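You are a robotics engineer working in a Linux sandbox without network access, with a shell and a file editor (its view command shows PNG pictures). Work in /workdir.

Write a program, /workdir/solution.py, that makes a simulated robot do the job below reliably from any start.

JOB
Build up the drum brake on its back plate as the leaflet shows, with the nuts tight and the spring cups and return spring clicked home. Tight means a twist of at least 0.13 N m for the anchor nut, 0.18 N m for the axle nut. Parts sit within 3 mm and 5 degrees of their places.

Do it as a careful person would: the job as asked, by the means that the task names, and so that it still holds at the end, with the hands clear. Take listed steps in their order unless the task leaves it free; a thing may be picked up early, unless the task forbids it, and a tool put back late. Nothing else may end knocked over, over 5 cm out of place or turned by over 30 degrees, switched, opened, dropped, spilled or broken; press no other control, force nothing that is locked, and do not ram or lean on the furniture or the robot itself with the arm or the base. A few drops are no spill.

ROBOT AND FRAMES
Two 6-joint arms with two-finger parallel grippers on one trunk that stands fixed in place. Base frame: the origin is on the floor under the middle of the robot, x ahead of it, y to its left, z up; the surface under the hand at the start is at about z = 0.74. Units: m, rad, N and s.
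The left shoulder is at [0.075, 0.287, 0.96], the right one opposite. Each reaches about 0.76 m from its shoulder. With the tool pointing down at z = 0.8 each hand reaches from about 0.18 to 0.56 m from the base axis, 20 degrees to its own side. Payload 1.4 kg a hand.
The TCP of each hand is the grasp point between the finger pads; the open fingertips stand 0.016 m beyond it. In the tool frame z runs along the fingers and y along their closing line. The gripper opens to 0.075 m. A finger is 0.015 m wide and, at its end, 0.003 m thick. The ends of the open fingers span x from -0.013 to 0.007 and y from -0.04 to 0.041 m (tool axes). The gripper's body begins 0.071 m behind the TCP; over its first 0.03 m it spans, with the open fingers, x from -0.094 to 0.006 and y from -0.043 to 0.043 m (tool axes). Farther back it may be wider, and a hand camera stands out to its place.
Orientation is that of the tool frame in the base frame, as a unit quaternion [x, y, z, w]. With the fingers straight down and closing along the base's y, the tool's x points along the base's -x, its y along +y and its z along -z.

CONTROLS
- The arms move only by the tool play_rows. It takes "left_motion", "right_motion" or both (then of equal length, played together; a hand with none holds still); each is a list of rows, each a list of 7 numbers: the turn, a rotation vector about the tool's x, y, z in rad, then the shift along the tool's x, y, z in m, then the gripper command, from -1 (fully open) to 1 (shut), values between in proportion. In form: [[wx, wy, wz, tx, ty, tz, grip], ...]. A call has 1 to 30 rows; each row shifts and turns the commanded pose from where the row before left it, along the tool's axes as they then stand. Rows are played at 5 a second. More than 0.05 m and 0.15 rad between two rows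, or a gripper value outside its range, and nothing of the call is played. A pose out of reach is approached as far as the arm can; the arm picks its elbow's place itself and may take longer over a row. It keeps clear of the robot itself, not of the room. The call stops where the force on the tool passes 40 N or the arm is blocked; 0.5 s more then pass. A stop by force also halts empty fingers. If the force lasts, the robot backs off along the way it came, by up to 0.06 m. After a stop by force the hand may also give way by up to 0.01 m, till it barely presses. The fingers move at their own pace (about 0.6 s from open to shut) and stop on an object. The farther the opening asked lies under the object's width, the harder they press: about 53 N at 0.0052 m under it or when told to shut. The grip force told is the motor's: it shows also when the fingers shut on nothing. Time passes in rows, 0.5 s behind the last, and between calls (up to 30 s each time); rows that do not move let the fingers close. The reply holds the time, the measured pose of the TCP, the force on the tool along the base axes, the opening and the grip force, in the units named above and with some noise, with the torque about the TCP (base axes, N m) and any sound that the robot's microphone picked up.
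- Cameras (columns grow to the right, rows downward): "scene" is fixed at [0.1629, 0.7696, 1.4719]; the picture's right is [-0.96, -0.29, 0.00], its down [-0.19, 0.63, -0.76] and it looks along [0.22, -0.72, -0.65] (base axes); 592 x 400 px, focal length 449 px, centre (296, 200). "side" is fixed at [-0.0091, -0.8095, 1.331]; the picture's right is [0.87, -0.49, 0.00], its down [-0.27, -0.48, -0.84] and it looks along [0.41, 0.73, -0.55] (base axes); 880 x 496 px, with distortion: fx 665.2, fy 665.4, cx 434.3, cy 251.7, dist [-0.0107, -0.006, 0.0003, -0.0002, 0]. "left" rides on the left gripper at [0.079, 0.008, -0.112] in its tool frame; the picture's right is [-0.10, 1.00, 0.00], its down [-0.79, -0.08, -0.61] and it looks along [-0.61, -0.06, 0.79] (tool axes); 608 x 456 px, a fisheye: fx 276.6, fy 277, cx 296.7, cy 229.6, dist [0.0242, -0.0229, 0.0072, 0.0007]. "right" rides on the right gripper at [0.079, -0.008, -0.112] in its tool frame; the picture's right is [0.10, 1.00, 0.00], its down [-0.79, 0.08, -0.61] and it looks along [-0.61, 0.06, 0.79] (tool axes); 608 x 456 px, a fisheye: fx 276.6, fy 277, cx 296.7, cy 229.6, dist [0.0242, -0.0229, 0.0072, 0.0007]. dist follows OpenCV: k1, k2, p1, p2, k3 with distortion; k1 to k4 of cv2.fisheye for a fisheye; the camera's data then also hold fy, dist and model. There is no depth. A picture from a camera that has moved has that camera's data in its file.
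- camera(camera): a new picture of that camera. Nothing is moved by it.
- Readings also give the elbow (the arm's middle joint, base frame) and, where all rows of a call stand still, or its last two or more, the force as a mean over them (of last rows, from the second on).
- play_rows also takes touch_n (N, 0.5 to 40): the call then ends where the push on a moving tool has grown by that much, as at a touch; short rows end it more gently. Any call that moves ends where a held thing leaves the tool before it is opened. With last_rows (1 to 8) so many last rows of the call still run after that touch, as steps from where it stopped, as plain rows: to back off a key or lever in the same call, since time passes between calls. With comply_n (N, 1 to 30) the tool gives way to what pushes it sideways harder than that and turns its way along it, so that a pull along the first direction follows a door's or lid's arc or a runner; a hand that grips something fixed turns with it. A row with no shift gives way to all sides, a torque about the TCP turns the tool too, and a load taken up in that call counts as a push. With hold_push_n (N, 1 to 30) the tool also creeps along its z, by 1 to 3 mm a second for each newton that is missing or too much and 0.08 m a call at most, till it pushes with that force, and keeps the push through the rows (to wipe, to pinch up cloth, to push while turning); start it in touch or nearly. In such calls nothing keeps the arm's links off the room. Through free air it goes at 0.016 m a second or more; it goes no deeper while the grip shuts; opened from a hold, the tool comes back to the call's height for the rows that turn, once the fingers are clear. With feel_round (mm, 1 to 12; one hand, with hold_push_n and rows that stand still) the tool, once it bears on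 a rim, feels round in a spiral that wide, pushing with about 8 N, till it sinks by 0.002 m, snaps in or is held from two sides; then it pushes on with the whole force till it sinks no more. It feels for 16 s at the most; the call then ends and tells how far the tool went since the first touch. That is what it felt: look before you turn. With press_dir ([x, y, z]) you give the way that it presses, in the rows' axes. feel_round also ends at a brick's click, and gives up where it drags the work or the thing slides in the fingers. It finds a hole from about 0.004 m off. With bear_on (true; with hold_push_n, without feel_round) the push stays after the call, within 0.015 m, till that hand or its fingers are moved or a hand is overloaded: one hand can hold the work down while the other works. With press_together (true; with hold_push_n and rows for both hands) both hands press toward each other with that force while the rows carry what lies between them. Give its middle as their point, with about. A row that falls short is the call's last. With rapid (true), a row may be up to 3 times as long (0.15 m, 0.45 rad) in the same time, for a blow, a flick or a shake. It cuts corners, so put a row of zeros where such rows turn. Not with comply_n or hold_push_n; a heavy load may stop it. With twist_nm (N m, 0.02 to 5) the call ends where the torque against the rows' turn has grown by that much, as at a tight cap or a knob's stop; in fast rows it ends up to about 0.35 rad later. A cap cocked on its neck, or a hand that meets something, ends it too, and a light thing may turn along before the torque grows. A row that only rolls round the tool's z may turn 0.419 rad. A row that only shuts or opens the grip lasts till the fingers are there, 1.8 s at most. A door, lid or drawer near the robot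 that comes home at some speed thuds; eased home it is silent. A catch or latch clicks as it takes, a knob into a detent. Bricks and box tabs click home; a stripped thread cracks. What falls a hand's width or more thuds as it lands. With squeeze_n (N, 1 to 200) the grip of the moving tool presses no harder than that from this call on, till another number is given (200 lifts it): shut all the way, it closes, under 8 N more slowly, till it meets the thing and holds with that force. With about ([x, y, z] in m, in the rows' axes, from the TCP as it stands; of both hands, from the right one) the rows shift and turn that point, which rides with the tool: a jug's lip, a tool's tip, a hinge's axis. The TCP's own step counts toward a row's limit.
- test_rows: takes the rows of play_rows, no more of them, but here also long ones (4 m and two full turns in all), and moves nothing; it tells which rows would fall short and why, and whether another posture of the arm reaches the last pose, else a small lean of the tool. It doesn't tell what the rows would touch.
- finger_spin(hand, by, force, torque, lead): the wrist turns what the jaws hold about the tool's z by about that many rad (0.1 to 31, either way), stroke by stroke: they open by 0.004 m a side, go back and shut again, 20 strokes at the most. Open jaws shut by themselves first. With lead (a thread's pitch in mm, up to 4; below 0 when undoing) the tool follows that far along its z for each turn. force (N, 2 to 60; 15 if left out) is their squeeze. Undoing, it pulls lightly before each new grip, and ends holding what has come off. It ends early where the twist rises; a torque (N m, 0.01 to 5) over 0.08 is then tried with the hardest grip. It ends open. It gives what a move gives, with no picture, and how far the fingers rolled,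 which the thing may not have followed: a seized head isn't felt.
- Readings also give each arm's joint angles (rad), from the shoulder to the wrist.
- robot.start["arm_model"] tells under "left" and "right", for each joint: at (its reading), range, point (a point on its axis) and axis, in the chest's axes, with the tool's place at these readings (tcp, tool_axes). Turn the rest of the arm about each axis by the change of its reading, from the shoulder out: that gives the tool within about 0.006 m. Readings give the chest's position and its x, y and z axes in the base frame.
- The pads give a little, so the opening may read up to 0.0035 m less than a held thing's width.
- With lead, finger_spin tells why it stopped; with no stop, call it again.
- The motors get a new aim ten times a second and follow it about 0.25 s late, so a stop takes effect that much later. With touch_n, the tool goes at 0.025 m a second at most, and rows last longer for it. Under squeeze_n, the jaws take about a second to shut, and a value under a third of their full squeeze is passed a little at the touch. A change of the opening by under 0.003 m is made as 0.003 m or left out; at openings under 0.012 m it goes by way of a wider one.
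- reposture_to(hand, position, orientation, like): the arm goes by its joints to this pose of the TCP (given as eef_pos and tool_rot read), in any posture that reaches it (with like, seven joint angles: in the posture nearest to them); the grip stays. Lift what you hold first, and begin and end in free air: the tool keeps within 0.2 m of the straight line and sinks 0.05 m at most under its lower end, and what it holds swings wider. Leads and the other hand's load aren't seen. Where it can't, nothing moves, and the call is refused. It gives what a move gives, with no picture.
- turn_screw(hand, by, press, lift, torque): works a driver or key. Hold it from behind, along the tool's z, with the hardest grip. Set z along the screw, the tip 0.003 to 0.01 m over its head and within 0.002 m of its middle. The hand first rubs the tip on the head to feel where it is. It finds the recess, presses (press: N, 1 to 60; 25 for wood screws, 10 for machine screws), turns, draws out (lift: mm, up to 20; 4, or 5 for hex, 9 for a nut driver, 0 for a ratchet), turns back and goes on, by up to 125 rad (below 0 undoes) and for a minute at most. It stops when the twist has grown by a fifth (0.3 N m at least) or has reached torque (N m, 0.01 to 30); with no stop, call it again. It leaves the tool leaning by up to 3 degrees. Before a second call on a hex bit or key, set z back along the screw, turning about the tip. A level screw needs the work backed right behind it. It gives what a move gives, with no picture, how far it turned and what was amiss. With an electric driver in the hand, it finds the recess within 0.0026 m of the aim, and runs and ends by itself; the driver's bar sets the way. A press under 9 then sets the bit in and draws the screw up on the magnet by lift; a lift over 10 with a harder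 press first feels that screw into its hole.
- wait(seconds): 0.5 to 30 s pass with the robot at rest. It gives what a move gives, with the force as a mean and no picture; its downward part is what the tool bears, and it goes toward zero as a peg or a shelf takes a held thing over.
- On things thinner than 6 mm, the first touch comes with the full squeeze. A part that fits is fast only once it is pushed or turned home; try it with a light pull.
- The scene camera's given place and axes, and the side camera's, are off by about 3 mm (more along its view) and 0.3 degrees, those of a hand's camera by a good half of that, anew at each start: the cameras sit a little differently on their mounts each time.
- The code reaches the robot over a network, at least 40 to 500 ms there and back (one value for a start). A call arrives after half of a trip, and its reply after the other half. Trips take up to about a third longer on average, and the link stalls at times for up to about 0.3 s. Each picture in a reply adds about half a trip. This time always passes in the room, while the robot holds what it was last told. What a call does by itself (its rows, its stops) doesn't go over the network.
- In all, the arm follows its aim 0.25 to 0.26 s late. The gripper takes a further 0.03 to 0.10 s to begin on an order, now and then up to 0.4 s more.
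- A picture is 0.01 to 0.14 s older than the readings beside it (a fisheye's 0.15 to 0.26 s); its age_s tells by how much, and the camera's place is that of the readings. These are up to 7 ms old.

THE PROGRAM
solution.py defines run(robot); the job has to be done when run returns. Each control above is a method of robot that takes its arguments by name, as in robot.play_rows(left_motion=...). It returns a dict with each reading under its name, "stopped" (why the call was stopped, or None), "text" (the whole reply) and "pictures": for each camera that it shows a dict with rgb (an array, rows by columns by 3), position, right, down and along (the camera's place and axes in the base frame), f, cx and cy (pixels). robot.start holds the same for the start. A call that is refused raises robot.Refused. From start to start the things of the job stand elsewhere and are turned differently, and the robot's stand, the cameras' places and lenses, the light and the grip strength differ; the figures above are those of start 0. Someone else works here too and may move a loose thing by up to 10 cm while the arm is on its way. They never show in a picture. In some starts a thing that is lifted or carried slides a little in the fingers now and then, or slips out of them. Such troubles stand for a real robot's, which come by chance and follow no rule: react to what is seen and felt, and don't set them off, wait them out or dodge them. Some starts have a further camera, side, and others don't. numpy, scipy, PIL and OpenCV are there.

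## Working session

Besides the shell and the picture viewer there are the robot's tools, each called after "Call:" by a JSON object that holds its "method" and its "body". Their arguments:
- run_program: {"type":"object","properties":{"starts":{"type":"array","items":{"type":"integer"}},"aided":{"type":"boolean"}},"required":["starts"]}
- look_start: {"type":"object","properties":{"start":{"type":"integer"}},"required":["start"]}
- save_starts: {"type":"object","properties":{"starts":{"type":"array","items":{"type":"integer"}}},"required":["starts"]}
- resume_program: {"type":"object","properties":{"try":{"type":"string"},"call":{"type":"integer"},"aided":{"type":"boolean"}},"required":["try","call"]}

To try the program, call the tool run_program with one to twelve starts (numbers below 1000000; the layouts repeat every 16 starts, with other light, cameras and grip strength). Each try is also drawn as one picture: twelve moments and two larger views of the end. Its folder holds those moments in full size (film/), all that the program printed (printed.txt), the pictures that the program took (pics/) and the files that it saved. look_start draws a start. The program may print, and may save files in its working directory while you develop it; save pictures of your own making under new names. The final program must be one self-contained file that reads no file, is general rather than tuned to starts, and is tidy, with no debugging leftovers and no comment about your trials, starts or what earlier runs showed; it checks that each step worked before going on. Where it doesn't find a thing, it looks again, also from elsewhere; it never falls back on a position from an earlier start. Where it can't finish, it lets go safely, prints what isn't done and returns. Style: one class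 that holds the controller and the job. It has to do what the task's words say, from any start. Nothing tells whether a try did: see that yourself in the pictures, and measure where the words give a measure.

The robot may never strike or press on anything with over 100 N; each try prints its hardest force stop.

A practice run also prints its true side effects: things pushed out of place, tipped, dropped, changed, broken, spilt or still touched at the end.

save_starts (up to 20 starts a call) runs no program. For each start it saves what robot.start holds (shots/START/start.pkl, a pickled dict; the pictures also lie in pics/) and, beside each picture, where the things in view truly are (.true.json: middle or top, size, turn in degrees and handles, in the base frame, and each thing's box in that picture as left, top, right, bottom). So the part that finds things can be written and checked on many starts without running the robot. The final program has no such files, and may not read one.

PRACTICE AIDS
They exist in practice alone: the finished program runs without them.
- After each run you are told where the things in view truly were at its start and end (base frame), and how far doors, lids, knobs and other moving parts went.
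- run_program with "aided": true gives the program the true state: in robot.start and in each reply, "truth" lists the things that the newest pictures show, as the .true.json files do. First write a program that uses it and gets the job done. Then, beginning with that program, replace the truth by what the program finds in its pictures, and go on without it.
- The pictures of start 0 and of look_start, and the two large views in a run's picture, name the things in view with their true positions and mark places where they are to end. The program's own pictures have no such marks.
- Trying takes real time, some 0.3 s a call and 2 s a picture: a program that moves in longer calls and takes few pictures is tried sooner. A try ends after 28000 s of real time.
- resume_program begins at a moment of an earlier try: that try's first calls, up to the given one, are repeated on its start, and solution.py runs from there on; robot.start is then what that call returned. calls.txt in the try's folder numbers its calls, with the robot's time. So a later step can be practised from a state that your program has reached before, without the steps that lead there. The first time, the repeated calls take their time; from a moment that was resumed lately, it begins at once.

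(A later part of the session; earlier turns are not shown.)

```bash
cd /workdir && cat src/30_arm.py src/40_calib.py
```

```text
    # ------------------------------------------------------------------ the arms

    @staticmethod
    def spin(axis, angles):
        """Rotation matrices about one coordinate axis."""
        i, j = (axis + 1) % 3, (axis + 2) % 3
        turn = np.zeros(np.shape(angles) + (3, 3))
        turn[..., axis, axis] = 1
        turn[..., i, i] = turn[..., j, j] = np.cos(angles)
        turn[..., j, i] = np.sin(angles)
        turn[..., i, j] = -np.sin(angles)
        return turn

    @staticmethod
    def frames(positions, turns):
        poses = np.zeros(np.broadcast_shapes(np.shape(positions)[:-1], turns.shape[:-2]) + (4, 4))
        poses[..., :3, :3], poses[..., :3, 3], poses[..., 3, 3] = turns, positions, 1
        return poses

    def tool_turn(self, heading, tilt):
        """The tool's axes with the fingers leaning from straight down toward a heading, and closing level."""
        return self.spin(2, heading) @ self.spin(1, -np.asarray(tilt)) @ DOWN

    @staticmethod
    def heading(pose):
        return np.arctan2(-pose[..., 0, 1], pose[..., 1, 1])

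    @staticmethod
    def tilt(pose):
        return np.arctan2(-pose[..., 2, 0], -pose[..., 2, 2])

    def linkage(self, hand, joints):
        """The tool's pose, the elbow and the two wrist points for joint angles."""
        q = np.moveaxis(joints, -1, 0)
        yaw = self.spin(2, hand.side * q[0])
        forearm = yaw @ self.spin(1, q[1] + q[2] - np.pi / 2)
        wrist = yaw @ self.spin(1, q[1] + q[2] + q[3] - np.pi)
        elbow = hand.shoulder + yaw @ [0.02, 0, 0] + yaw @ self.spin(1, q[1]) @ [0, 0, 0.264]
        pitch_point = elbow + forearm @ [0.245, 0, 0.06]
        roll_point = pitch_point + wrist @ [0, 0, -0.074]
        turn = wrist @ self.spin(0, hand.side * (np.pi / 2 - q[4])) @ self.spin(2, -hand.side * q[5]) @ DOWN
        return self.frames(roll_point + turn @ WRIST_TO_TCP, turn), elbow, pitch_point, roll_point

    def forward(self, hand, joints):
        return self.linkage(hand, joints)[0]

    def solve(self, hand, poses):
        """Joint angles for tool poses; a pose out of reach gives a stretched arm, which is past a limit."""
        wrist = poses[..., :3, 3] - poses[..., :3, :3] @ WRIST_TO_TCP - hand.shoulder
        yaw = np.arctan2(wrist[..., 1], wrist[..., 0])
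        rest = self.spin(2, -yaw) @ poses[..., :3, :3] @ DOWN
        pitch = np.arctan2(rest[..., 0, 2], rest[..., 2, 2])
        lean = -np.arcsin(np.clip(rest[..., 1, 2], -1, 1))
        roll = np.arctan2(rest[..., 1, 0], rest[..., 1, 1])
        out = np.hypot(wrist[..., 0], wrist[..., 1]) - 0.02 + 0.074 * np.sin(pitch)
        up = wrist[..., 2] + 0.074 * np.cos(pitch)
        upper, fore = 0.264, np.hypot(0.245, 0.06)
        bend = np.arccos(np.clip((out ** 2 + up ** 2 - upper ** 2 - fore ** 2) / (2 * upper * fore), -1, 1))
        lift = np.arctan2(out, up) - np.arctan2(fore * np.sin(bend), upper + fore * np.cos(bend))
        elbow = bend + np.arctan2(0.06, 0.245)
        return np.stack([hand.side * yaw, lift, elbow, pitch - lift - elbow + np.pi, np.pi / 2 - hand.side * lean,
                         -hand.side * roll], -1)

    def strain_for(self, hand, joints, point, force):
        """How far the joints' commands must lead for a point of the tool to push with a force."""
        slopes = (self.forward(hand, joints + np.eye(6) * 1e-5) - self.forward(hand, joints))[:, :3] @ np.r_[point, 1] / 1e-5
        return slopes @ force / STIFFNESS

    @staticmethod
    def slack(joints):
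        """How far, in rad, joint angles stay inside their limits."""
        return np.minimum(joints - JOINT_LOW, JOINT_HIGH - joints).min(-1)

    @staticmethod
    def joint_error(model, joints, lag=0.0):
        """True minus read joint angles: offset, a share that grows with the angle, and backlash."""
        return model[:6] + model[6:12] * (joints - JOINT_MIDDLE) + model[12:18] * lag

    def true_joints(self, hand):
        return hand.joints + self.joint_error(hand.model, hand.joints, hand.lag) + hand.local

    def tool_pose(self, hand):
        return self.forward(hand, self.true_joints(hand))

    def aim_for(self, hand, joints):
        """The readings at which the arm truly has these joint angles."""
        return joints - self.joint_error(hand.model, joints - hand.model[:6]) - hand.local

    def make_hand(self, name):
        mount = self.frame(CAMERA_MOUNT[name][:3], CAMERA_MOUNT[name][3:])
        side = -8 * SIDE[name]
        balls = [(x, y, -77, 14) for x in np.linspace(-81, -8, 5) for y in (-30, -10, 10, 30)]
        balls += [(1, y, z, 4.5) for y in np.linspace(-39, 39, 9) for z in (-68, -86)]
        balls += [(x, y, -68, 4.5) for x in np.linspace(-90, -9, 9) for y in (-39, 39)]
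        balls += [(-44, 0, z, 32) for z in (-105, -128, -150, -175)] + [(x, side, -124, 4.5) for x in np.linspace(-10, 70, 11)]
        balls += [(87, side, -122, 14)] + [(87 + x, side + y, z - 122, 6) for x, z in ((11, -2), (2, 11)) for y in (-8, 8)]
        return Record(balls=np.array(balls) * MM, name=name, side=SIDE[name], shoulder=np.array([0.06, -0.3 * SIDE[name], 0.96]), given_mount=mount,
                      mount=mount, model=np.zeros(18), local=np.zeros(6), joints=None, command=None, lag=np.zeros(6),
                      opening=FULL_OPENING, width=FULL_OPENING, held=None, grip=None, grasp=None, hold=0.0)

    def take_reply(self, reply, lost=()):
        """Keeps the readings of a reply; the hands in lost no longer know their commanded pose."""
        self.reply = reply
        for hand in self.hands:
            pose = self.frame(reply[hand.name + "_eef_pos"], Rotation.from_quat(reply[hand.name + "_tool_rot"]).as_matrix())
            hand.joints, hand.width = self.solve(hand, pose), reply[hand.name + "_grip_width"]
            if hand.command is None or any(hand is other for other in lost):
                hand.command = hand.joints
            hand.lag = np.clip((hand.command - hand.joints) / PLAY, -1, 1)

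    def play(self, *tracks, **options):
        """Plays (hand, commanded joint angles per row) tracks together; tells whether they ran to their end."""
        tracks = [(hand, self.within_row_limits(hand, path)) for hand, path in tracks]
        count = max(len(path) for _, path in tracks)
        for first in range(0, count, 30):
            motions = {}
            for hand, path in tracks:
                path = np.array([hand.command] + [path[min(i, len(path) - 1)] for i in range(first, min(first + 30, count))])
                poses = self.forward(hand, path)
                steps = [self.twist(self.inverse(a) @ b) for a, b in zip(poses, poses[1:])]
                grip = 1 - 2 * hand.opening / FULL_OPENING
                motions[hand.name + "_motion"] = [np.r_[step[3:], step[:3], grip].round(7).tolist() for step in steps]
                hand.command = path[-1]
            reply = self.robot.play_rows(**motions, **options)
            self.take_reply(reply, [hand for hand, _ in tracks] if reply["stopped"] else ())
            if reply["stopped"]:
                self.note("stopped", reply["stopped"])  #dev
                return False
        return True

    def spaced(self, hand, corners, pace=1.0):
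        """Rows along straight joint moves through the corners, at a share of the top pace."""
        dense = np.vstack([corners[:1]] + [np.linspace(a, b, 21)[1:] for a, b in zip(corners, corners[1:])])
        poses = self.forward(hand, dense)
        shifts = np.linalg.norm(np.diff(poses[:, :3, 3], axis=0), axis=1) / 0.042
        turns = np.linalg.norm(np.diff(poses[:, :3, :3], axis=0), axis=(1, 2)) / np.sqrt(2) / 0.125
        bends = np.abs(np.diff(dense, axis=0)).max(1) / 0.16
        way = np.r_[0, np.cumsum(np.maximum.reduce([shifts, turns, bends]) / pace + 1e-9)]
        marks = np.linspace(0, way[-1], int(np.ceil(way[-1])) + 1)[1:]
        return np.stack([np.interp(marks, way, column) for column in dense.T], 1)

    @staticmethod
    def shaken(rows, first, last):
        """The rows with a dither on top, whose size (in dead bands) goes from first to last, and a plain row to end."""
        beats = np.arange(len(rows)) // 2
        size = np.linspace(first, last, beats[-1] + 1)[beats] * (-1.0) ** beats
        return np.vstack([rows + size[:, None] * DITHER, rows[-1:]])

    def settle(self, hand, pose, tolerance=2.5 * MM, lead=None):
        """Goes to a pose in free air and shakes the friction out of the joints, again if it rests too far off."""
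        goal = self.aim_for(hand, self.solve(hand, pose))
        lead = self.spaced(hand, [hand.command, goal], 0.5) if lead is None else lead
        for size in (1.45, 1.35, 1.35, 1.6):
            if not self.play((hand, np.vstack([lead, self.shaken(np.tile(goal, (14, 1)), size, 0.65)]))):
                return
            hand.command = goal + 0.6 * (hand.joints - goal)
            hand.lag, lead = (hand.command - hand.joints) / PLAY, goal[None]
            miss = self.carry(self.tool_pose(hand), PAD) - self.carry(pose, PAD)
            self.note("settle", hand.name, (hand.joints - goal) / DEG, miss / MM)  #dev
            if np.linalg.norm(miss * [1, 1, 0.7]) < tolerance:
                return

    def set_opening(self, hand, opening, **options):
        hand.opening = float(np.clip(opening, 0, FULL_OPENING))
        self.play((hand, [hand.command]), **options)

    def finger_balls(self, opening):
        """Balls (x, y, z, radius) in the tool frame that fill the fingers."""
        balls = []
        for z in (14.5, 11.5, 8, 4, -1, -7, -14, -23, -34, -46, -57):
            low, high, thick = (np.interp(-z, -FINGER[:, 0], FINGER[:, k]) for k in (1, 2, 3))
            for x in np.linspace(low + thick / 2, min(high, 6) - thick / 2, int((high - low) / (thick * 0.7 + 1)) + 1):
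                balls += [(x, side * (opening / MM + thick) / 2, z, thick / 2) for side in (1, -1)]
        return np.array(balls) * MM

    def look(self, hand):
        """A picture from a hand's camera, with the pose that the arm's model gives it and the gripper masked out."""
        view = self.make_view(self.robot.camera(camera=hand.name)["pictures"][hand.name])
        view.hand, view.joints, view.lag, view.width = hand, hand.joints, hand.lag, hand.width
        view.pose = self.tool_pose(hand) @ hand.mount
        view.lit = view.free.copy()
        self.mask_gripper(view)
        self.keep(view)  #dev
        return view

    def mask_gripper(self, view):
        back = self.inverse(view.hand.mount)
        corners = np.array([[(x, y, z) for x in (low, high) for y in (-0.5, thick)] for z, low, high, thick in FINGER]) * MM
        pieces = [(corners[k:k + 2].reshape(-1, 3) + [0, view.width / 2, 0]) * [1, side, 1]
                  for k in range(len(FINGER) - 1) for side in (1, -1)]
        grid = np.meshgrid(np.linspace(-0.095, 0.012, 5), np.linspace(-0.05, 0.05, 7), (-0.06, -0.2))
        mask = np.zeros_like(view.lit)
        for piece in (*pieces, np.stack(grid, -1).reshape(-1, 3)):
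            pixels = self.lens_project(view.lens, self.carry(back, piece))
            cv2.fillPoly(mask, [cv2.convexHull(np.round(pixels).astype(np.int32))], 1)
        view.free, view.fields = view.lit & (1 - cv2.dilate(mask, np.ones((5, 5)))), None

    # ------------------------------------------------------------------ calibration

    def calibrate_mount(self, hand, views):
        """Finds where the camera sits from the outlines of the open fingers."""
        lines = [(np.array(line) + [0, FULL_OPENING / 2 / MM, 0]) * [1, side, 1] for line in FINGER_LINES for side in (1, -1)]
        fingers = Record(shape=self.rods(*[(0, line) for line in lines]), pose=np.eye(4))
        bare = [Record(rgb=view.rgb, lens=view.lens, pose=hand.given_mount, free=view.lit, fields=None) for view in views]
        found = self.fit([fingers], bare, np.eye(4), np.r_[np.full(3, 2 * MM), np.zeros(3)], (5, 3, 2, 1.2, 1))
        self.note("mount", hand.name, found.state[:3] / MM, found.score)  #dev
        if found.score > 0.2:
            hand.mount = self.inverse(found.move) @ hand.given_mount

    def search_plane(self, view, shape, pose, offsets, span):
        """Moves a shape over a level plane, by each offset and then a span of pixels; gives the best fit."""
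        trials = []
        for offset in offsets:
            body = Record(shape=shape, pose=self.frame((*offset[:2], 0)) @ pose @ self.frame(turn=(0, 0, offset[2])))
            edges = self.visible_edges(view, [body])
            if len(edges.points) > 20:
                score, shift = self.best_shifts(view, edges, span)[0]
                axes = self.frame(body.pose[:3, 3])
                body.pose[:2, 3] += np.linalg.lstsq(self.edge_slopes(view, edges, axes)[:, :2], edges.normals @ shift)[0]
                trials.append((score, body))
        fits = []
        for _, body in sorted(trials, key=lambda trial: -trial[0])[:4]:
            found = self.fit([body], [view], self.frame(body.pose[:3, 3]), np.array([0.01, 0.01, 0.001, 0, 0, 0.02]), (4, 3, 2, 1.2))
            fits.append((found.score * found.amount, found.move @ body.pose))
        return max(fits, key=lambda entry: entry[0], default=(0, pose))

    def find_plate(self):
        """Places the back plate roughly from the fixed camera."""
        view = self.make_view(self.robot.camera(camera="scene")["pictures"]["scene"])
        offsets = [(x, y, 0) for x in np.arange(0.3, 0.76, 0.05) for y in np.arange(-0.25, 0.26, 0.05)]
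        score, self.plate.pose = self.search_plane(view, self.plate.shape, self.frame((0, 0, TABLE_GUESS + PLATE_HEIGHT)), offsets, 16)
        self.plate.pose[:3, :3] = np.eye(3)
        self.plate_guess = self.plate.pose[:3, 3].copy()
        self.note("plate", score, self.plate_guess)  #dev

    def sight_plate(self, view, span=0, others=(), boards=()):
        """Fits a view's pose to the plate and what is mounted on it; a good fit is kept for the arm's model."""
        bodies = [self.plate, *self.mounted, *boards]
        edges = self.visible_edges(view, bodies, others)
        if edges.weights.sum() < 120:
            return None
        pose, starts = view.pose, [np.zeros(6)]
        if span:
            peaks = []
            for roll in np.arange(-(span // 15), span // 15 + 1) * 2.5 * DEG:
                view.pose = pose @ self.frame(turn=(0, 0, -roll))
                for score, shift in self.best_shifts(view, self.visible_edges(view, bodies, others), span, 3):
                    peaks.append((score, np.r_[0, 0, 0, -shift[1] / view.lens.fy, shift[0] / view.lens.fx, roll]))
            view.pose, starts = pose, [start for _, start in sorted(peaks, key=lambda peak: -peak[0])[:1 + span // 8]]
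        spread = np.repeat([2 * MM + span * 0.15 * MM, (0.4 + span * 0.08) * DEG], 3)
        reaches = (6, 4, 3, 2, 1.2, 0.8) if span else (2.5, 1.5, 1, 0.8)
        found = max((self.fit(bodies, [view], pose, spread, reaches, others, start) for start in starts), key=lambda fit: fit.score)
        self.note("sight", view.hand.name, found.score, found.amount, found.state[:3] / MM, found.state[3:] / DEG)  #dev
        if found.score < 0.2:
            return None
        scatter = np.linalg.inv(found.information + np.eye(6)) + np.diag(np.repeat([0.4 * MM, 0.08 * DEG], 3) ** 2)
        return Record(hand=view.hand, joints=view.joints, lag=view.lag, information=found.information, score=found.score,
                      camera=self.inverse(self.plate.pose) @ self.inverse(found.move) @ pose,
                      whiten=np.linalg.cholesky(np.linalg.inv(scatter)).T)

    def calibrate_arms(self, sightings, free_plate):
        """Fits both arms' joint errors, and if asked the plate's place, to sightings of the plate."""
        arm_mean = np.r_[np.zeros(6), 0, 0.8, -0.5, 0, 0, 0, np.full(6, -0.17)] * DEG
        arm_spread = np.r_[np.full(6, 3.0), 0.2, 0.5, 0.5, 0.4, 0.4, 0.2, np.full(6, 0.08)] * DEG
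        now = np.r_[self.plate.pose[:3, 3], self.twist(self.plate.pose)[5]]
        mean = np.r_[arm_mean, arm_mean, np.r_[self.plate_guess, 0] if free_plate else now]
        spread = np.r_[arm_spread, arm_spread, np.array([0.008, 0.008, 0.002, 0.05]) * (1 if free_plate else 1e-4)]

        def misfits(scaled):
            values = mean + scaled * spread
            plate, rows = self.frame(values[36:39], (0, 0, values[39])), []
            for hand, model in zip(self.hands, values[:36].reshape(2, 18)):
                own = [sighting for sighting in sightings if sighting.hand is hand]
                if own:
                    joints, lag = np.array([s.joints for s in own]), np.array([s.lag for s in own])
                    cameras = self.forward(hand, joints + self.joint_error(model, joints, lag)) @ hand.mount
                    gaps = np.linalg.inv(plate @ np.array([s.camera for s in own])) @ cameras
                    gaps = np.c_[gaps[:, :3, 3], Rotation.from_matrix(gaps[:, :3, :3]).as_rotvec()]
                    rows.append(np.einsum("nij,nj->ni", np.array([s.whiten for s in own]), gaps))
            return np.vstack(rows).ravel()

        scaled = (np.r_[self.hands[0].model, self.hands[1].model, now] - mean) / spread
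        for _ in range(3):
            misfit = misfits(scaled)
            slopes = np.array([misfits(scaled + step) - misfit for step in np.eye(len(scaled)) * 1e-4]).T / 1e-4
            weights = np.ones(len(misfit))
            for _ in range(6):
                step = -np.linalg.solve(slopes.T @ (slopes * weights[:, None]) + np.eye(len(scaled)),
                                        slopes.T @ (weights * misfit) + scaled)
                weights = np.repeat(1 / (1 + ((misfit + slopes @ step).reshape(-1, 6) ** 2).sum(1) / 20), 6)
            scaled = scaled + step
        values = mean + scaled * spread
        self.hands[0].model, self.hands[1].model = values[:36].reshape(2, 18)
        self.plate.pose = self.frame(values[36:39], (0, 0, values[39]))
        self.note("calibrated", len(sightings), np.median(20 / weights - 20), values[36:], values[:6] / DEG, values[18:24] / DEG)  #dev

    def repose(self, view):
        """Gives an earlier view the pose that the arm's present model gives it."""
        hand = view.hand
        view.pose = self.forward(hand, view.joints + self.joint_error(hand.model, view.joints, view.lag)) @ hand.mount

    def calibrate(self, views):
        """Calibrates both arms from views, the one with most of the plate in it first."""
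        for view in views:
            self.repose(view)
        views = sorted(views, key=lambda view: -self.visible_edges(view, [self.plate]).weights.sum())
        for spans in ((60, 30, 20, 12), (8,)):
            sightings = []
            for view in views:
                self.repose(view)
                known = sum(sighting.hand is view.hand for sighting in sightings)
                sighting = self.sight_plate(view, spans[min(known, len(spans) - 1)])
                view.fields = None
                if sighting:
                    sightings.append(sighting)
                    if len(spans) > 1:
                        self.calibrate_arms(sightings, True)
            if sightings:
                self.calibrate_arms(sightings, True)
        self.sightings = sightings
        for view in views:
            self.repose(view)
```

```bash
cd /workdir && cat src/50_move.py src/70_plan.py
```

```text
    # ------------------------------------------------------------------ moving clear of things

    def table_height(self):
        return self.plate.pose[2, 3] - PLATE_HEIGHT

    def obstacles(self, *but):
        fixed = [Record(shape=self.shapes[kind], pose=self.plate.pose) for kind in ("stand", "leaflet")]
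        return [body for body in (self.plate, *fixed, *self.boards, *self.mounted, *self.loose)
                if not any(body is other for other in but)]

    def arm_balls(self, hand, joints, opening, load=None):
        """Balls that fill a hand, its forearm and what it holds: centres per posture, radii, and which are fingers."""
        fingers = self.finger_balls(opening)
        balls = np.vstack([fingers, hand.balls] + ([] if load is None else [load]))
        pose, elbow, pitch_point, roll_point = self.linkage(hand, joints)
        centres = balls[:, :3] @ np.swapaxes(pose[..., :3, :3], -1, -2) + pose[..., None, :3, 3]
        outward = pitch_point - hand.shoulder
        across = np.cross(UP, outward) / np.linalg.norm(outward[..., :2], axis=-1, keepdims=True)
        motor = roll_point + np.cross(across, roll_point - pitch_point)
        links = np.stack([motor, pitch_point] + [elbow + (pitch_point - elbow) * share for share in (0, 0.25, 0.5, 0.75)], -2)
        radii = np.r_[balls[:, 3], 0.045, np.full(5, 0.055)]
        return np.concatenate([centres, links], -2), radii, np.arange(len(radii)) < len(fingers)

    def gaps(self, hand, joints, opening, bodies, load=None, limit=0.03, alone=False):
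        """Per posture and ball, the room left to the table, the bodies, the trunk and the other arm."""
        centres, radii, fingers = self.arm_balls(hand, joints, opening, load)
        room = np.empty(centres.shape[:-1])
        for group, largest in ((radii <= 0.02, 0.02), (radii > 0.02, 0.055)):
            room[..., group] = self.distance(bodies, centres[..., group, :], limit + largest)
        room = np.minimum(room, centres[..., 2] - self.table_height())
        room = np.minimum(room, np.hypot(np.maximum(centres[..., 0] - 0.07, 0), np.maximum(np.abs(centres[..., 1]) - 0.12, 0)))
        other = self.other(hand)
        theirs, their_radii, _ = self.arm_balls(other, self.true_joints(other), other.opening)
        large = their_radii > 0.006
        if not alone and np.linalg.norm(centres[..., -6:, None, :] - theirs[-6:], axis=-1).min() < 0.45:
            for centre, radius in zip(theirs[large], their_radii[large]):
                room = np.minimum(room, np.linalg.norm(centres - centre, axis=-1) - radius - 0.02)
        return np.minimum(room - radii, limit), fingers

    def other(self, hand):
        return self.hands[hand is self.hands[0]]

    def load_balls(self, hand):
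        """Small balls along the outlines of what the hand holds, in the tool frame."""
        if hand.held is None:
            return None
        balls = hand.held.shape.balls
        balls = balls[::max(1, len(balls) // 90)]
        return np.c_[self.carry(hand.grip, balls[:, :3]), balls[:, 3]]

    def raised(self, hand, pose, rise):
        """Joint angles along a way up from a pose that draws back toward the shoulder where reach runs out."""
        back = (hand.shoulder - pose[:3, 3]) * [1, 1, 0]
        steps = np.arange(0, 0.2, 0.004)[:, None] * back / np.linalg.norm(back)
        way = []
        for height in np.linspace(0, rise, int(rise / 0.02) + 2):
            joints = self.solve(hand, self.frames(pose[:3, 3] + UP * height + steps, pose[:3, :3]))
            way.append(joints[np.argmax(np.minimum(self.slack(joints), 0.1)) if height else 0])
        return np.array(way)

    def route(self, hand, pose):
        """Rows of true joint angles to a pose: up, across and down, as low as leaves room."""
        start, bodies, load = self.tool_pose(hand), self.obstacles(), self.load_balls(hand)
        best = None
        for level in (0, *np.arange(0.84, 1.05, 0.03)):
            up, down = (self.raised(hand, end, max(level - end[2, 3], 0)) for end in (start, pose))
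            across = np.linspace(up[-1], down[-1], 25)
            room = self.gaps(hand, np.vstack([up, across, down[::-1]]), hand.opening, bodies, load)[0].min(1)
            ends = np.r_[room[:len(up)] - min(room[0] - 0.003, 0.012), room[-len(down):] - min(room[-1] - 0.003, 0.012)]
            travelled = np.linalg.norm(np.diff(self.forward(hand, across)[:, :3], axis=0) * [0.1, 0.1, 0.1, 1], axis=(1, 2)).sum()
            merit = min(room[len(up):-len(down)].min() - min(0.025, 0.004 + 0.3 * travelled), ends.min())
            if best is None or merit > best[0] + 0.001:
                best = merit, up, down
            if merit >= 0:
                break
        merit, up, down = best
        self.note("route", hand.name, merit / MM, level)  #dev
        legs = [(up, 0.45), (np.array([up[-1], down[-1]]), 1.0), (down[::-1], 0.45)]
        rows = [self.spaced(hand, corners, pace) for corners, pace in legs if np.abs(corners[0] - corners[-1]).max() > 1e-4]
        return np.vstack([*rows, down[:1]])

    def led(self, hand, rows):
        """Commands for rows of true joint angles, each joint led by its dead band in the way that it moves."""
        aims = self.aim_for(hand, rows)
        speed = np.diff(np.vstack([hand.joints, aims]), axis=0)
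        lead, leads = np.clip((hand.command - hand.joints) / PLAY, -1, 1), []
        for step in speed:
            lead = np.clip(lead + step / (0.3 * DEG), -0.9, 0.9)
            leads.append(lead * PLAY)
        return aims + leads

    def within_row_limits(self, hand, rows):
        """The rows, with more put between those that lie too far apart."""
        rows = np.vstack([hand.command, rows])
        while True:
            poses = self.forward(hand, rows)
            shifts = np.linalg.norm(np.diff(poses[:, :3, 3], axis=0), axis=1) / 0.048
            turns = np.linalg.norm(np.diff(poses[:, :3, :3], axis=0), axis=(1, 2)) / np.sqrt(2) / 0.143
            counts = np.maximum(shifts, turns).astype(int) + 1
            if counts.max() == 1:
                return rows[1:]
            rows = np.vstack([rows[:1]] + [np.linspace(a, b, count + 1)[1:] for a, b, count in zip(rows, rows[1:], counts)])

    def glide(self, *tracks):
        """Plays (hand, true joint angles per row) tracks through free air.

        What the hands then lag by beyond their dead bands is load or drift, and is taken into their commands."""
        self.play(*[(hand, self.led(hand, np.vstack([rows] + [rows[-1:]] * 2))) for hand, rows in tracks])
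        for hand, _ in tracks:
            hand.command = hand.joints + hand.lag * PLAY

    def travel(self, hand, pose, exact=True):
        """Goes to a pose by a free way; exactly, or within a few millimetres."""
        hand.local = np.zeros(6)
        rows = self.route(hand, pose)
        if exact:
            self.settle(hand, pose, lead=self.led(hand, rows))
        else:
            self.glide((hand, rows))

    def stance(self, hand, x, out, z, heading, tilt):
        """A tool pose given for either hand alike: out and heading count toward the hand's own side."""
        return self.frame((x, -hand.side * out, z), self.tool_turn(-hand.side * heading * DEG, tilt * DEG))

    def move_both(self, poses):
        """Moves both hands at once, high over the table."""
        tracks = []
        for hand, pose in zip(self.hands, poses):
            hand.local = np.zeros(6)
            rows = self.spaced(hand, np.array([self.true_joints(hand), self.solve(hand, pose)]))
            tracks.append((hand, np.vstack([rows, rows[-1:]])))
        self.glide(*tracks)

    def park(self, hand):
        pose = self.stance(hand, *PARKED)
        if np.linalg.norm(self.tool_pose(hand)[:3, 3] - pose[:3, 3]) > 0.04:
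            self.travel(hand, pose, exact=False)

    def survey(self):
        """Pictures of the whole table from both hands, which keep apart by going round in opposite senses."""
        views = []
        for number, stances in enumerate(zip(SURVEY, SURVEY[::-1])):
            for hand in self.hands:
                hand.opening = FULL_OPENING if number < 3 else 0.0
            self.move_both([self.stance(hand, *stance) for hand, stance in zip(self.hands, stances)])
            views += [self.look(hand) for hand in self.hands]
        return views

    def get_bearings(self):
        """Finds the plate and calibrates the cameras and arms; gives the views of the table."""
        self.move_both([self.stance(hand, *PARKED) for hand in self.hands])
        self.find_plate()
        views = self.survey()
        for hand in self.hands:
            self.calibrate_mount(hand, [view for view in views if view.hand is hand and view.width > FULL_OPENING - MM])
        for view in views:
            self.mask_gripper(view)
        self.calibrate(views)
        self.move_both([self.stance(hand, *PARKED) for hand in self.hands])
        for hand in self.hands:
            views += self.circle_plate(hand)
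            self.park(hand)
        self.calibrate_arms(self.sightings, True)
        for view in views:
            self.repose(view)
        return views

    def circle_plate(self, hand):
        """Close views of the plate from several sides."""
        centre, views = self.plate.pose[:3, 3], []
        bearing = np.arctan2(*(centre - hand.shoulder)[1::-1])
        for turn, tilt in ((-50, 20), (0, 40), (0, 5), (50, 20)):
            heading = bearing + turn * DEG
            backs = np.arange(0.0, 0.2, 0.01)[:, None] * [np.cos(bearing), np.sin(bearing), 0]
            poses = self.frames(centre + UP * 0.135 - backs, self.tool_turn(heading, tilt * DEG))
            reachable = np.flatnonzero(self.slack(self.solve(hand, poses)) > 0.12)
            if len(reachable):
                self.travel(hand, poses[reachable[0]])
                views.append(self.look(hand))
                sighting = self.sight_plate(views[-1], 10)
                views[-1].fields = None
                self.sightings += [sighting] if sighting else []
        return views


    # ------------------------------------------------------------------ planning grips

    def strain(self, hand, poses, opening, bodies, load=None):
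        """How near each tool pose comes to the joints' limits and to other things; infinite where it can't be taken."""
        joints = self.solve(hand, poses)
        slack = (self.slack(joints) - 0.04) / 0.25
        strain, reached = np.full(len(poses), np.inf), slack > 0
        if reached.any():
            room, fingers = self.gaps(hand, joints[reached], opening, bodies, load, 0.014, alone=True)
            shares = np.array([slack[reached], room[:, fingers].min(1) / 0.005, (room[:, ~fingers].min(1) - 0.0015) / 0.01])
            lean = self.tilt(poses[reached])
            total = (np.maximum(1 - shares, 0) ** 2).sum(0) + 0.5 * (lean - 10 * DEG) ** 2 + 0.04 * joints[reached, 5] ** 2
            total += 2 * poses[reached, 2, 1] ** 2
            strain[reached] = np.where(shares.min(0) > 0, total, np.inf)
        return strain

    def pinch_poses(self, part, point, direction, along):
        """The tool poses that pinch a part at a point, closing nearly level, at every tilt."""
        point, direction = self.carry(part.pose, np.multiply(point, MM)), part.pose[:3, :3] @ direction
        point[2] = max(point[2], self.floor_under(point[None], [self.plate, *self.boards])[0] + 7 * MM)
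        if along:
            closings = [direction] if abs(direction[2]) < 0.3 else []
        elif abs(direction[2]) > 0.99:
            closings = self.spin(2, np.arange(0, np.pi, 15 * DEG))[:, :, 0]
        else:
            level = np.cross(direction, UP) / np.linalg.norm(direction[:2])
            leans = np.arange(-36, 37, 12) * DEG if part.kind == "return spring" else [0]
            closings = [level * np.cos(lean) + np.cross(direction, level) * np.sin(lean) for lean in leans]
        turns = [np.zeros((0, 3, 3))]
        for closing in (*closings, *np.negative(closings)):
            down = (closing * closing[2] - UP) / np.linalg.norm(closing[:2])
            turns.append(np.c_[np.cross(closing, down), closing, down] @ self.spin(1, -TILTS))
        turns = np.concatenate(turns)
        return self.frames(point - turns @ PAD, turns)

    def picks(self, part):
        """The ways in which either hand can take a part, the easiest first."""
        picks, others = [], self.obstacles(part)
        for point, direction, width, along in PINCHES[part.kind]:
            poses = self.pinch_poses(part, point, direction, along)
            fingers = self.finger_balls((width + 3) * MM)
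            centres = fingers[:, :3] @ np.swapaxes(poses[:, :3, :3], 1, 2) + poses[:, None, :3, 3]
            poses = poses[(self.distance([part], centres, 0.015) - fingers[:, 3]).min(1) > 0] if len(poses) else poses
            for hand in self.hands if len(poses) else ():
                clear = self.slack(self.solve(hand, self.frame(UP * 0.03) @ poses)) > 0.02
                spares = np.array([18, 12, 7]) * MM
                strains = np.array([self.strain(hand, poses[clear], width * MM + spare, others) for spare in spares])
                strains += np.array([[0], [0.25], [0.8]])
                for pose, column in zip(poses[clear], strains.T):
                    if np.isfinite(column.min()):
                        picks.append(Record(hand=hand, pose=pose, grip=self.inverse(pose) @ part.pose, width=width * MM,
                                            opening=width * MM + spares[column.argmin()], strain=column.min()))
        return sorted(picks, key=lambda pick: pick.strain)

    def likenesses(self, kind):
        """The moves of a part onto itself."""
        traits = KINDS[kind]
        order = 24 if traits.order in (0, 6) else traits.order
        moves = self.frames(np.zeros(3), self.spin(2, np.arange(order) * 2 * np.pi / order))
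        flip = self.frame(2 * self.shapes[kind].centre[2] * UP, (np.pi, 0, 0))
        return np.concatenate([moves, moves @ flip]) if traits.reversible else moves

    def best_mount(self, hand, grip, width, place, bodies):
        """The easiest way to bring a held part to its place: strain, the part's pose, and the height at which to let go."""
        seats = place.pose @ self.likenesses(place.kind)
        poses = seats @ self.inverse(grip)
        if "nut" in place.kind:
            return self.best_nut_mount(hand, seats[np.argmin(poses[:, 2, 2])], grip, width, place)
        usable = self.slack(self.solve(hand, self.frame(UP * (place.levels[0] + 0.012)) @ poses)) > 0.02
        best = np.inf, None, 0.0
        for drop in np.arange(0, place.drop + 1e-6, 2 * MM) if usable.any() else ():
            if drop * 60 < best[0]:
                strains = self.strain(hand, self.frame(UP * drop) @ poses[usable], width + 4 * MM, bodies) + drop * 60
                best = min(best, (strains.min(), seats[usable][strains.argmin()], drop), key=lambda entry: entry[0])
        return best

    def best_nut_mount(self, hand, seat, grip, width, place):
        """Likewise for a nut, which has to be held by its flats and start at the near end of a swing."""
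        pose = seat @ self.inverse(grip)
        by_flats = abs(pose[2, 1]) < 0.2 and abs(width - PINCHES[place.kind][0][2] * MM) < 1.8 * MM
        for swing in self.swings(hand, place, [self.tilt(pose)])[:1] if by_flats else ():
            turn = self.spin(2, swing.end + swing.span - self.heading(pose))
            return swing.cost, self.frame(seat[:3, 3], turn @ seat[:3, :3]), place.drop
        return np.inf, None, 0.0

    def direct_pick(self, part, picks, place):
        """The pick from which a part goes straight to its place with the least strain, if there is one."""
        best, least, tried, bodies = None, np.inf, {}, self.obstacles(part)
        for pick in picks:
            if pick.strain < least:
                alike = pick.grip[:3, 2] if KINDS[part.kind].order in (0, 6) else pick.grip[:3, :3].ravel()
                key = (pick.hand.name, pick.width, *np.round(alike, 2), *np.round(pick.grip[:3, 3], 3))
                if key not in tried:
                    tried[key] = self.best_mount(pick.hand, pick.grip, pick.width, place, bodies)[0]
                if pick.strain + tried[key] < least:
                    best, least = pick, pick.strain + tried[key]
        self.least = least  #dev
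        return best

    def free_spots(self, part):
        """Level places on the boards and between them that have room for a small part."""
        x, y = np.meshgrid(np.arange(-0.14, 0.141, 0.02), np.arange(-0.38, 0.381, 0.02))
        spots = self.carry(self.plate.pose, np.c_[x.ravel(), y.ravel(), np.zeros(x.size)])
        spots[:, 2] = self.floor_under(spots, [self.plate, *self.boards])
        disc = np.vstack([self.arc(radius)[::step] for radius, step in ((1, 9), (12, 4), (24, 3))]) * MM
        around = spots[:, None] + np.c_[disc, np.full(len(disc), 11 * MM)]
        level = np.ptp(self.floor_under(around, [self.plate, *self.boards]), axis=1) < 2 * MM
        roomy = self.distance(self.obstacles(part), around, 0.01).min(1) > 9 * MM
        return spots[level & roomy & (spots[:, 2] < self.plate.pose[2, 3] - 0.02)]

    def resting(self, kind, turn):
        """The tilt into which a part drops from a turn on level ground, and the angle that it drops through."""
        traits = KINDS[kind]
        tilt = np.arccos(np.clip(abs(turn[2, 2]) if traits.reversible else turn[2, 2], -1, 1)) / DEG
        rest = min(traits.rests, key=lambda rest: abs(rest - tilt))
        askew = abs(np.arcsin(turn[2, 1])) / DEG if traits.order in (1, 2) else 0
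        return rest, max(abs(rest - tilt) * (3 if kind == "camshaft" and rest == 0 else 1), askew)

    def set_downs(self, part, picks, place):
        """Ways to pick a part and put it down nearer upright, or handier for mounting; the most promising first."""
        spots, bodies, options = self.free_spots(part), self.obstacles(part), {}
        for pick in picks:
            for tilt in TILTS if abs(pick.pose[2, 1]) < 0.1 else ():
                rest, fall = self.resting(part.kind, self.tool_turn(0, tilt) @ pick.grip[:3, :3])
                cost = pick.strain + (fall / 12) ** 2 + max(abs(tilt - 5 * DEG) / DEG - 35, 0) / 8
                if fall < 24:
                    options.setdefault((rest, pick.hand.name), []).append((cost, pick, tilt))
        nearest = min(self.hands, key=lambda hand: np.linalg.norm(hand.shoulder - place.pose[:3, 3]))
        for (rest, _), entries in sorted(options.items(), key=lambda item: item[0][0] + min(entry[0] for entry in item[1])):
            for _, pick, tilt in sorted(entries, key=lambda entry: entry[0])[:3]:
                offsets = spots[:, :2] - pick.hand.shoulder[:2]
                headings = np.arctan2(offsets[:, 1], offsets[:, 0])[:, None] + np.arange(-90, 91, 30) * DEG
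                held = self.body(part.kind, self.frame(turn=self.tool_turn(0, tilt)) @ pick.grip)
                stood = self.frame((*-self.middle(held)[:2], -self.lowest(held)), self.tool_turn(0, tilt))
                poses = (self.frames(spots[:, None], self.spin(2, headings)) @ stood).reshape(-1, 4, 4)
                reach = np.linalg.norm(poses[:, :2, 3] - nearest.shoulder[:2], axis=1)
                strains = self.strain(pick.hand, self.frame(UP * 2 * MM) @ poses, pick.width + 10 * MM, bodies)
                strains += np.abs(reach - 0.36) * 6
                chosen = []
                for index in np.argsort(strains)[:min(np.isfinite(strains).sum(), 60)]:
                    laid = self.body(part.kind, poses[index] @ pick.grip)
                    outline = self.carry(laid.pose, laid.shape.balls[::4, :3]) * [1, 1, 0] + UP * (self.lowest(laid) + 11 * MM)
                    fresh = all(np.abs(poses[index] - other).max() > 0.07 for other in chosen)
                    if fresh and len(chosen) < 3 and self.distance(bodies, outline, 0.01).min() > 9 * MM:
                        chosen.append(poses[index])
                        yield pick, laid.pose, self.settled(laid, rest)

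    def settled(self, part, rest):
        """A part after it has dropped into a rest tilt."""
        axis = part.pose[:3, 2] * (np.sign(part.pose[2, 2] + 1e-9) if KINDS[part.kind].reversible else 1)
        hinge = np.cross(UP, axis) / (np.linalg.norm(axis[:2]) + 1e-9)
        turn = self.frame(turn=hinge * (rest * DEG - np.arccos(np.clip(axis[2], -1, 1))))[:3, :3] @ part.pose[:3, :3]
        return self.laid(part.kind, turn, self.middle(part), self.lowest(part))

    def hangings(self, part, picks):
        """Ways to lay the return spring across its two blocks, where it rolls upright by itself."""
        hung = self.body(part.kind, self.boards[0].pose @ self.frame(np.add(SPRING_BLOCKS, (0, 0, 1.05 - RING_RISE)) * MM))
        rolls = np.arange(-100, 101, 10) * DEG
        rises = (RING_RISE * (1 - np.cos(rolls) + np.abs(np.sin(rolls)))) * MM
        seats = hung.pose @ self.frames(np.c_[-RING_RISE * MM * np.sin(rolls), 0 * rolls, rises], self.spin(1, rolls))
        seats = np.concatenate([seats, seats @ self.frame(turn=(0, 0, np.pi))])
        options = []
        for pick in picks[:60]:
            strains = self.strain(pick.hand, seats @ self.inverse(pick.grip), pick.width + 10 * MM, self.obstacles(part))
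            strains += pick.strain + np.tile(rolls, 2) ** 2
            options.append((strains.min(), pick, seats[strains.argmin()]))
        for strain, pick, seat in sorted(options, key=lambda option: option[0])[:1]:
            if np.isfinite(strain):
                yield pick, seat, hung

    def plan(self, part, place, detours):
        """The first pick on a way to mount a part, and where to put it down in between (None: nowhere)."""
        picks = self.picks(part)
        pick = self.direct_pick(part, picks, place)
        if pick or not detours:
            return pick, None
        moves = self.set_downs(part, picks, place)
        if part.kind == "return spring":
            moves = chain(self.hangings(part, picks), (move for move in moves if move[2].pose[2, 2] < 0.9))
        loose = self.loose
        for pick, seat, result in islice(moves, 12 // detours):
            self.loose = [body for body in loose if body is not part]
            onward = self.plan(result, place, detours - 1)[0]
            self.loose = loose
            if onward:
                return pick, seat
        return None, None
```

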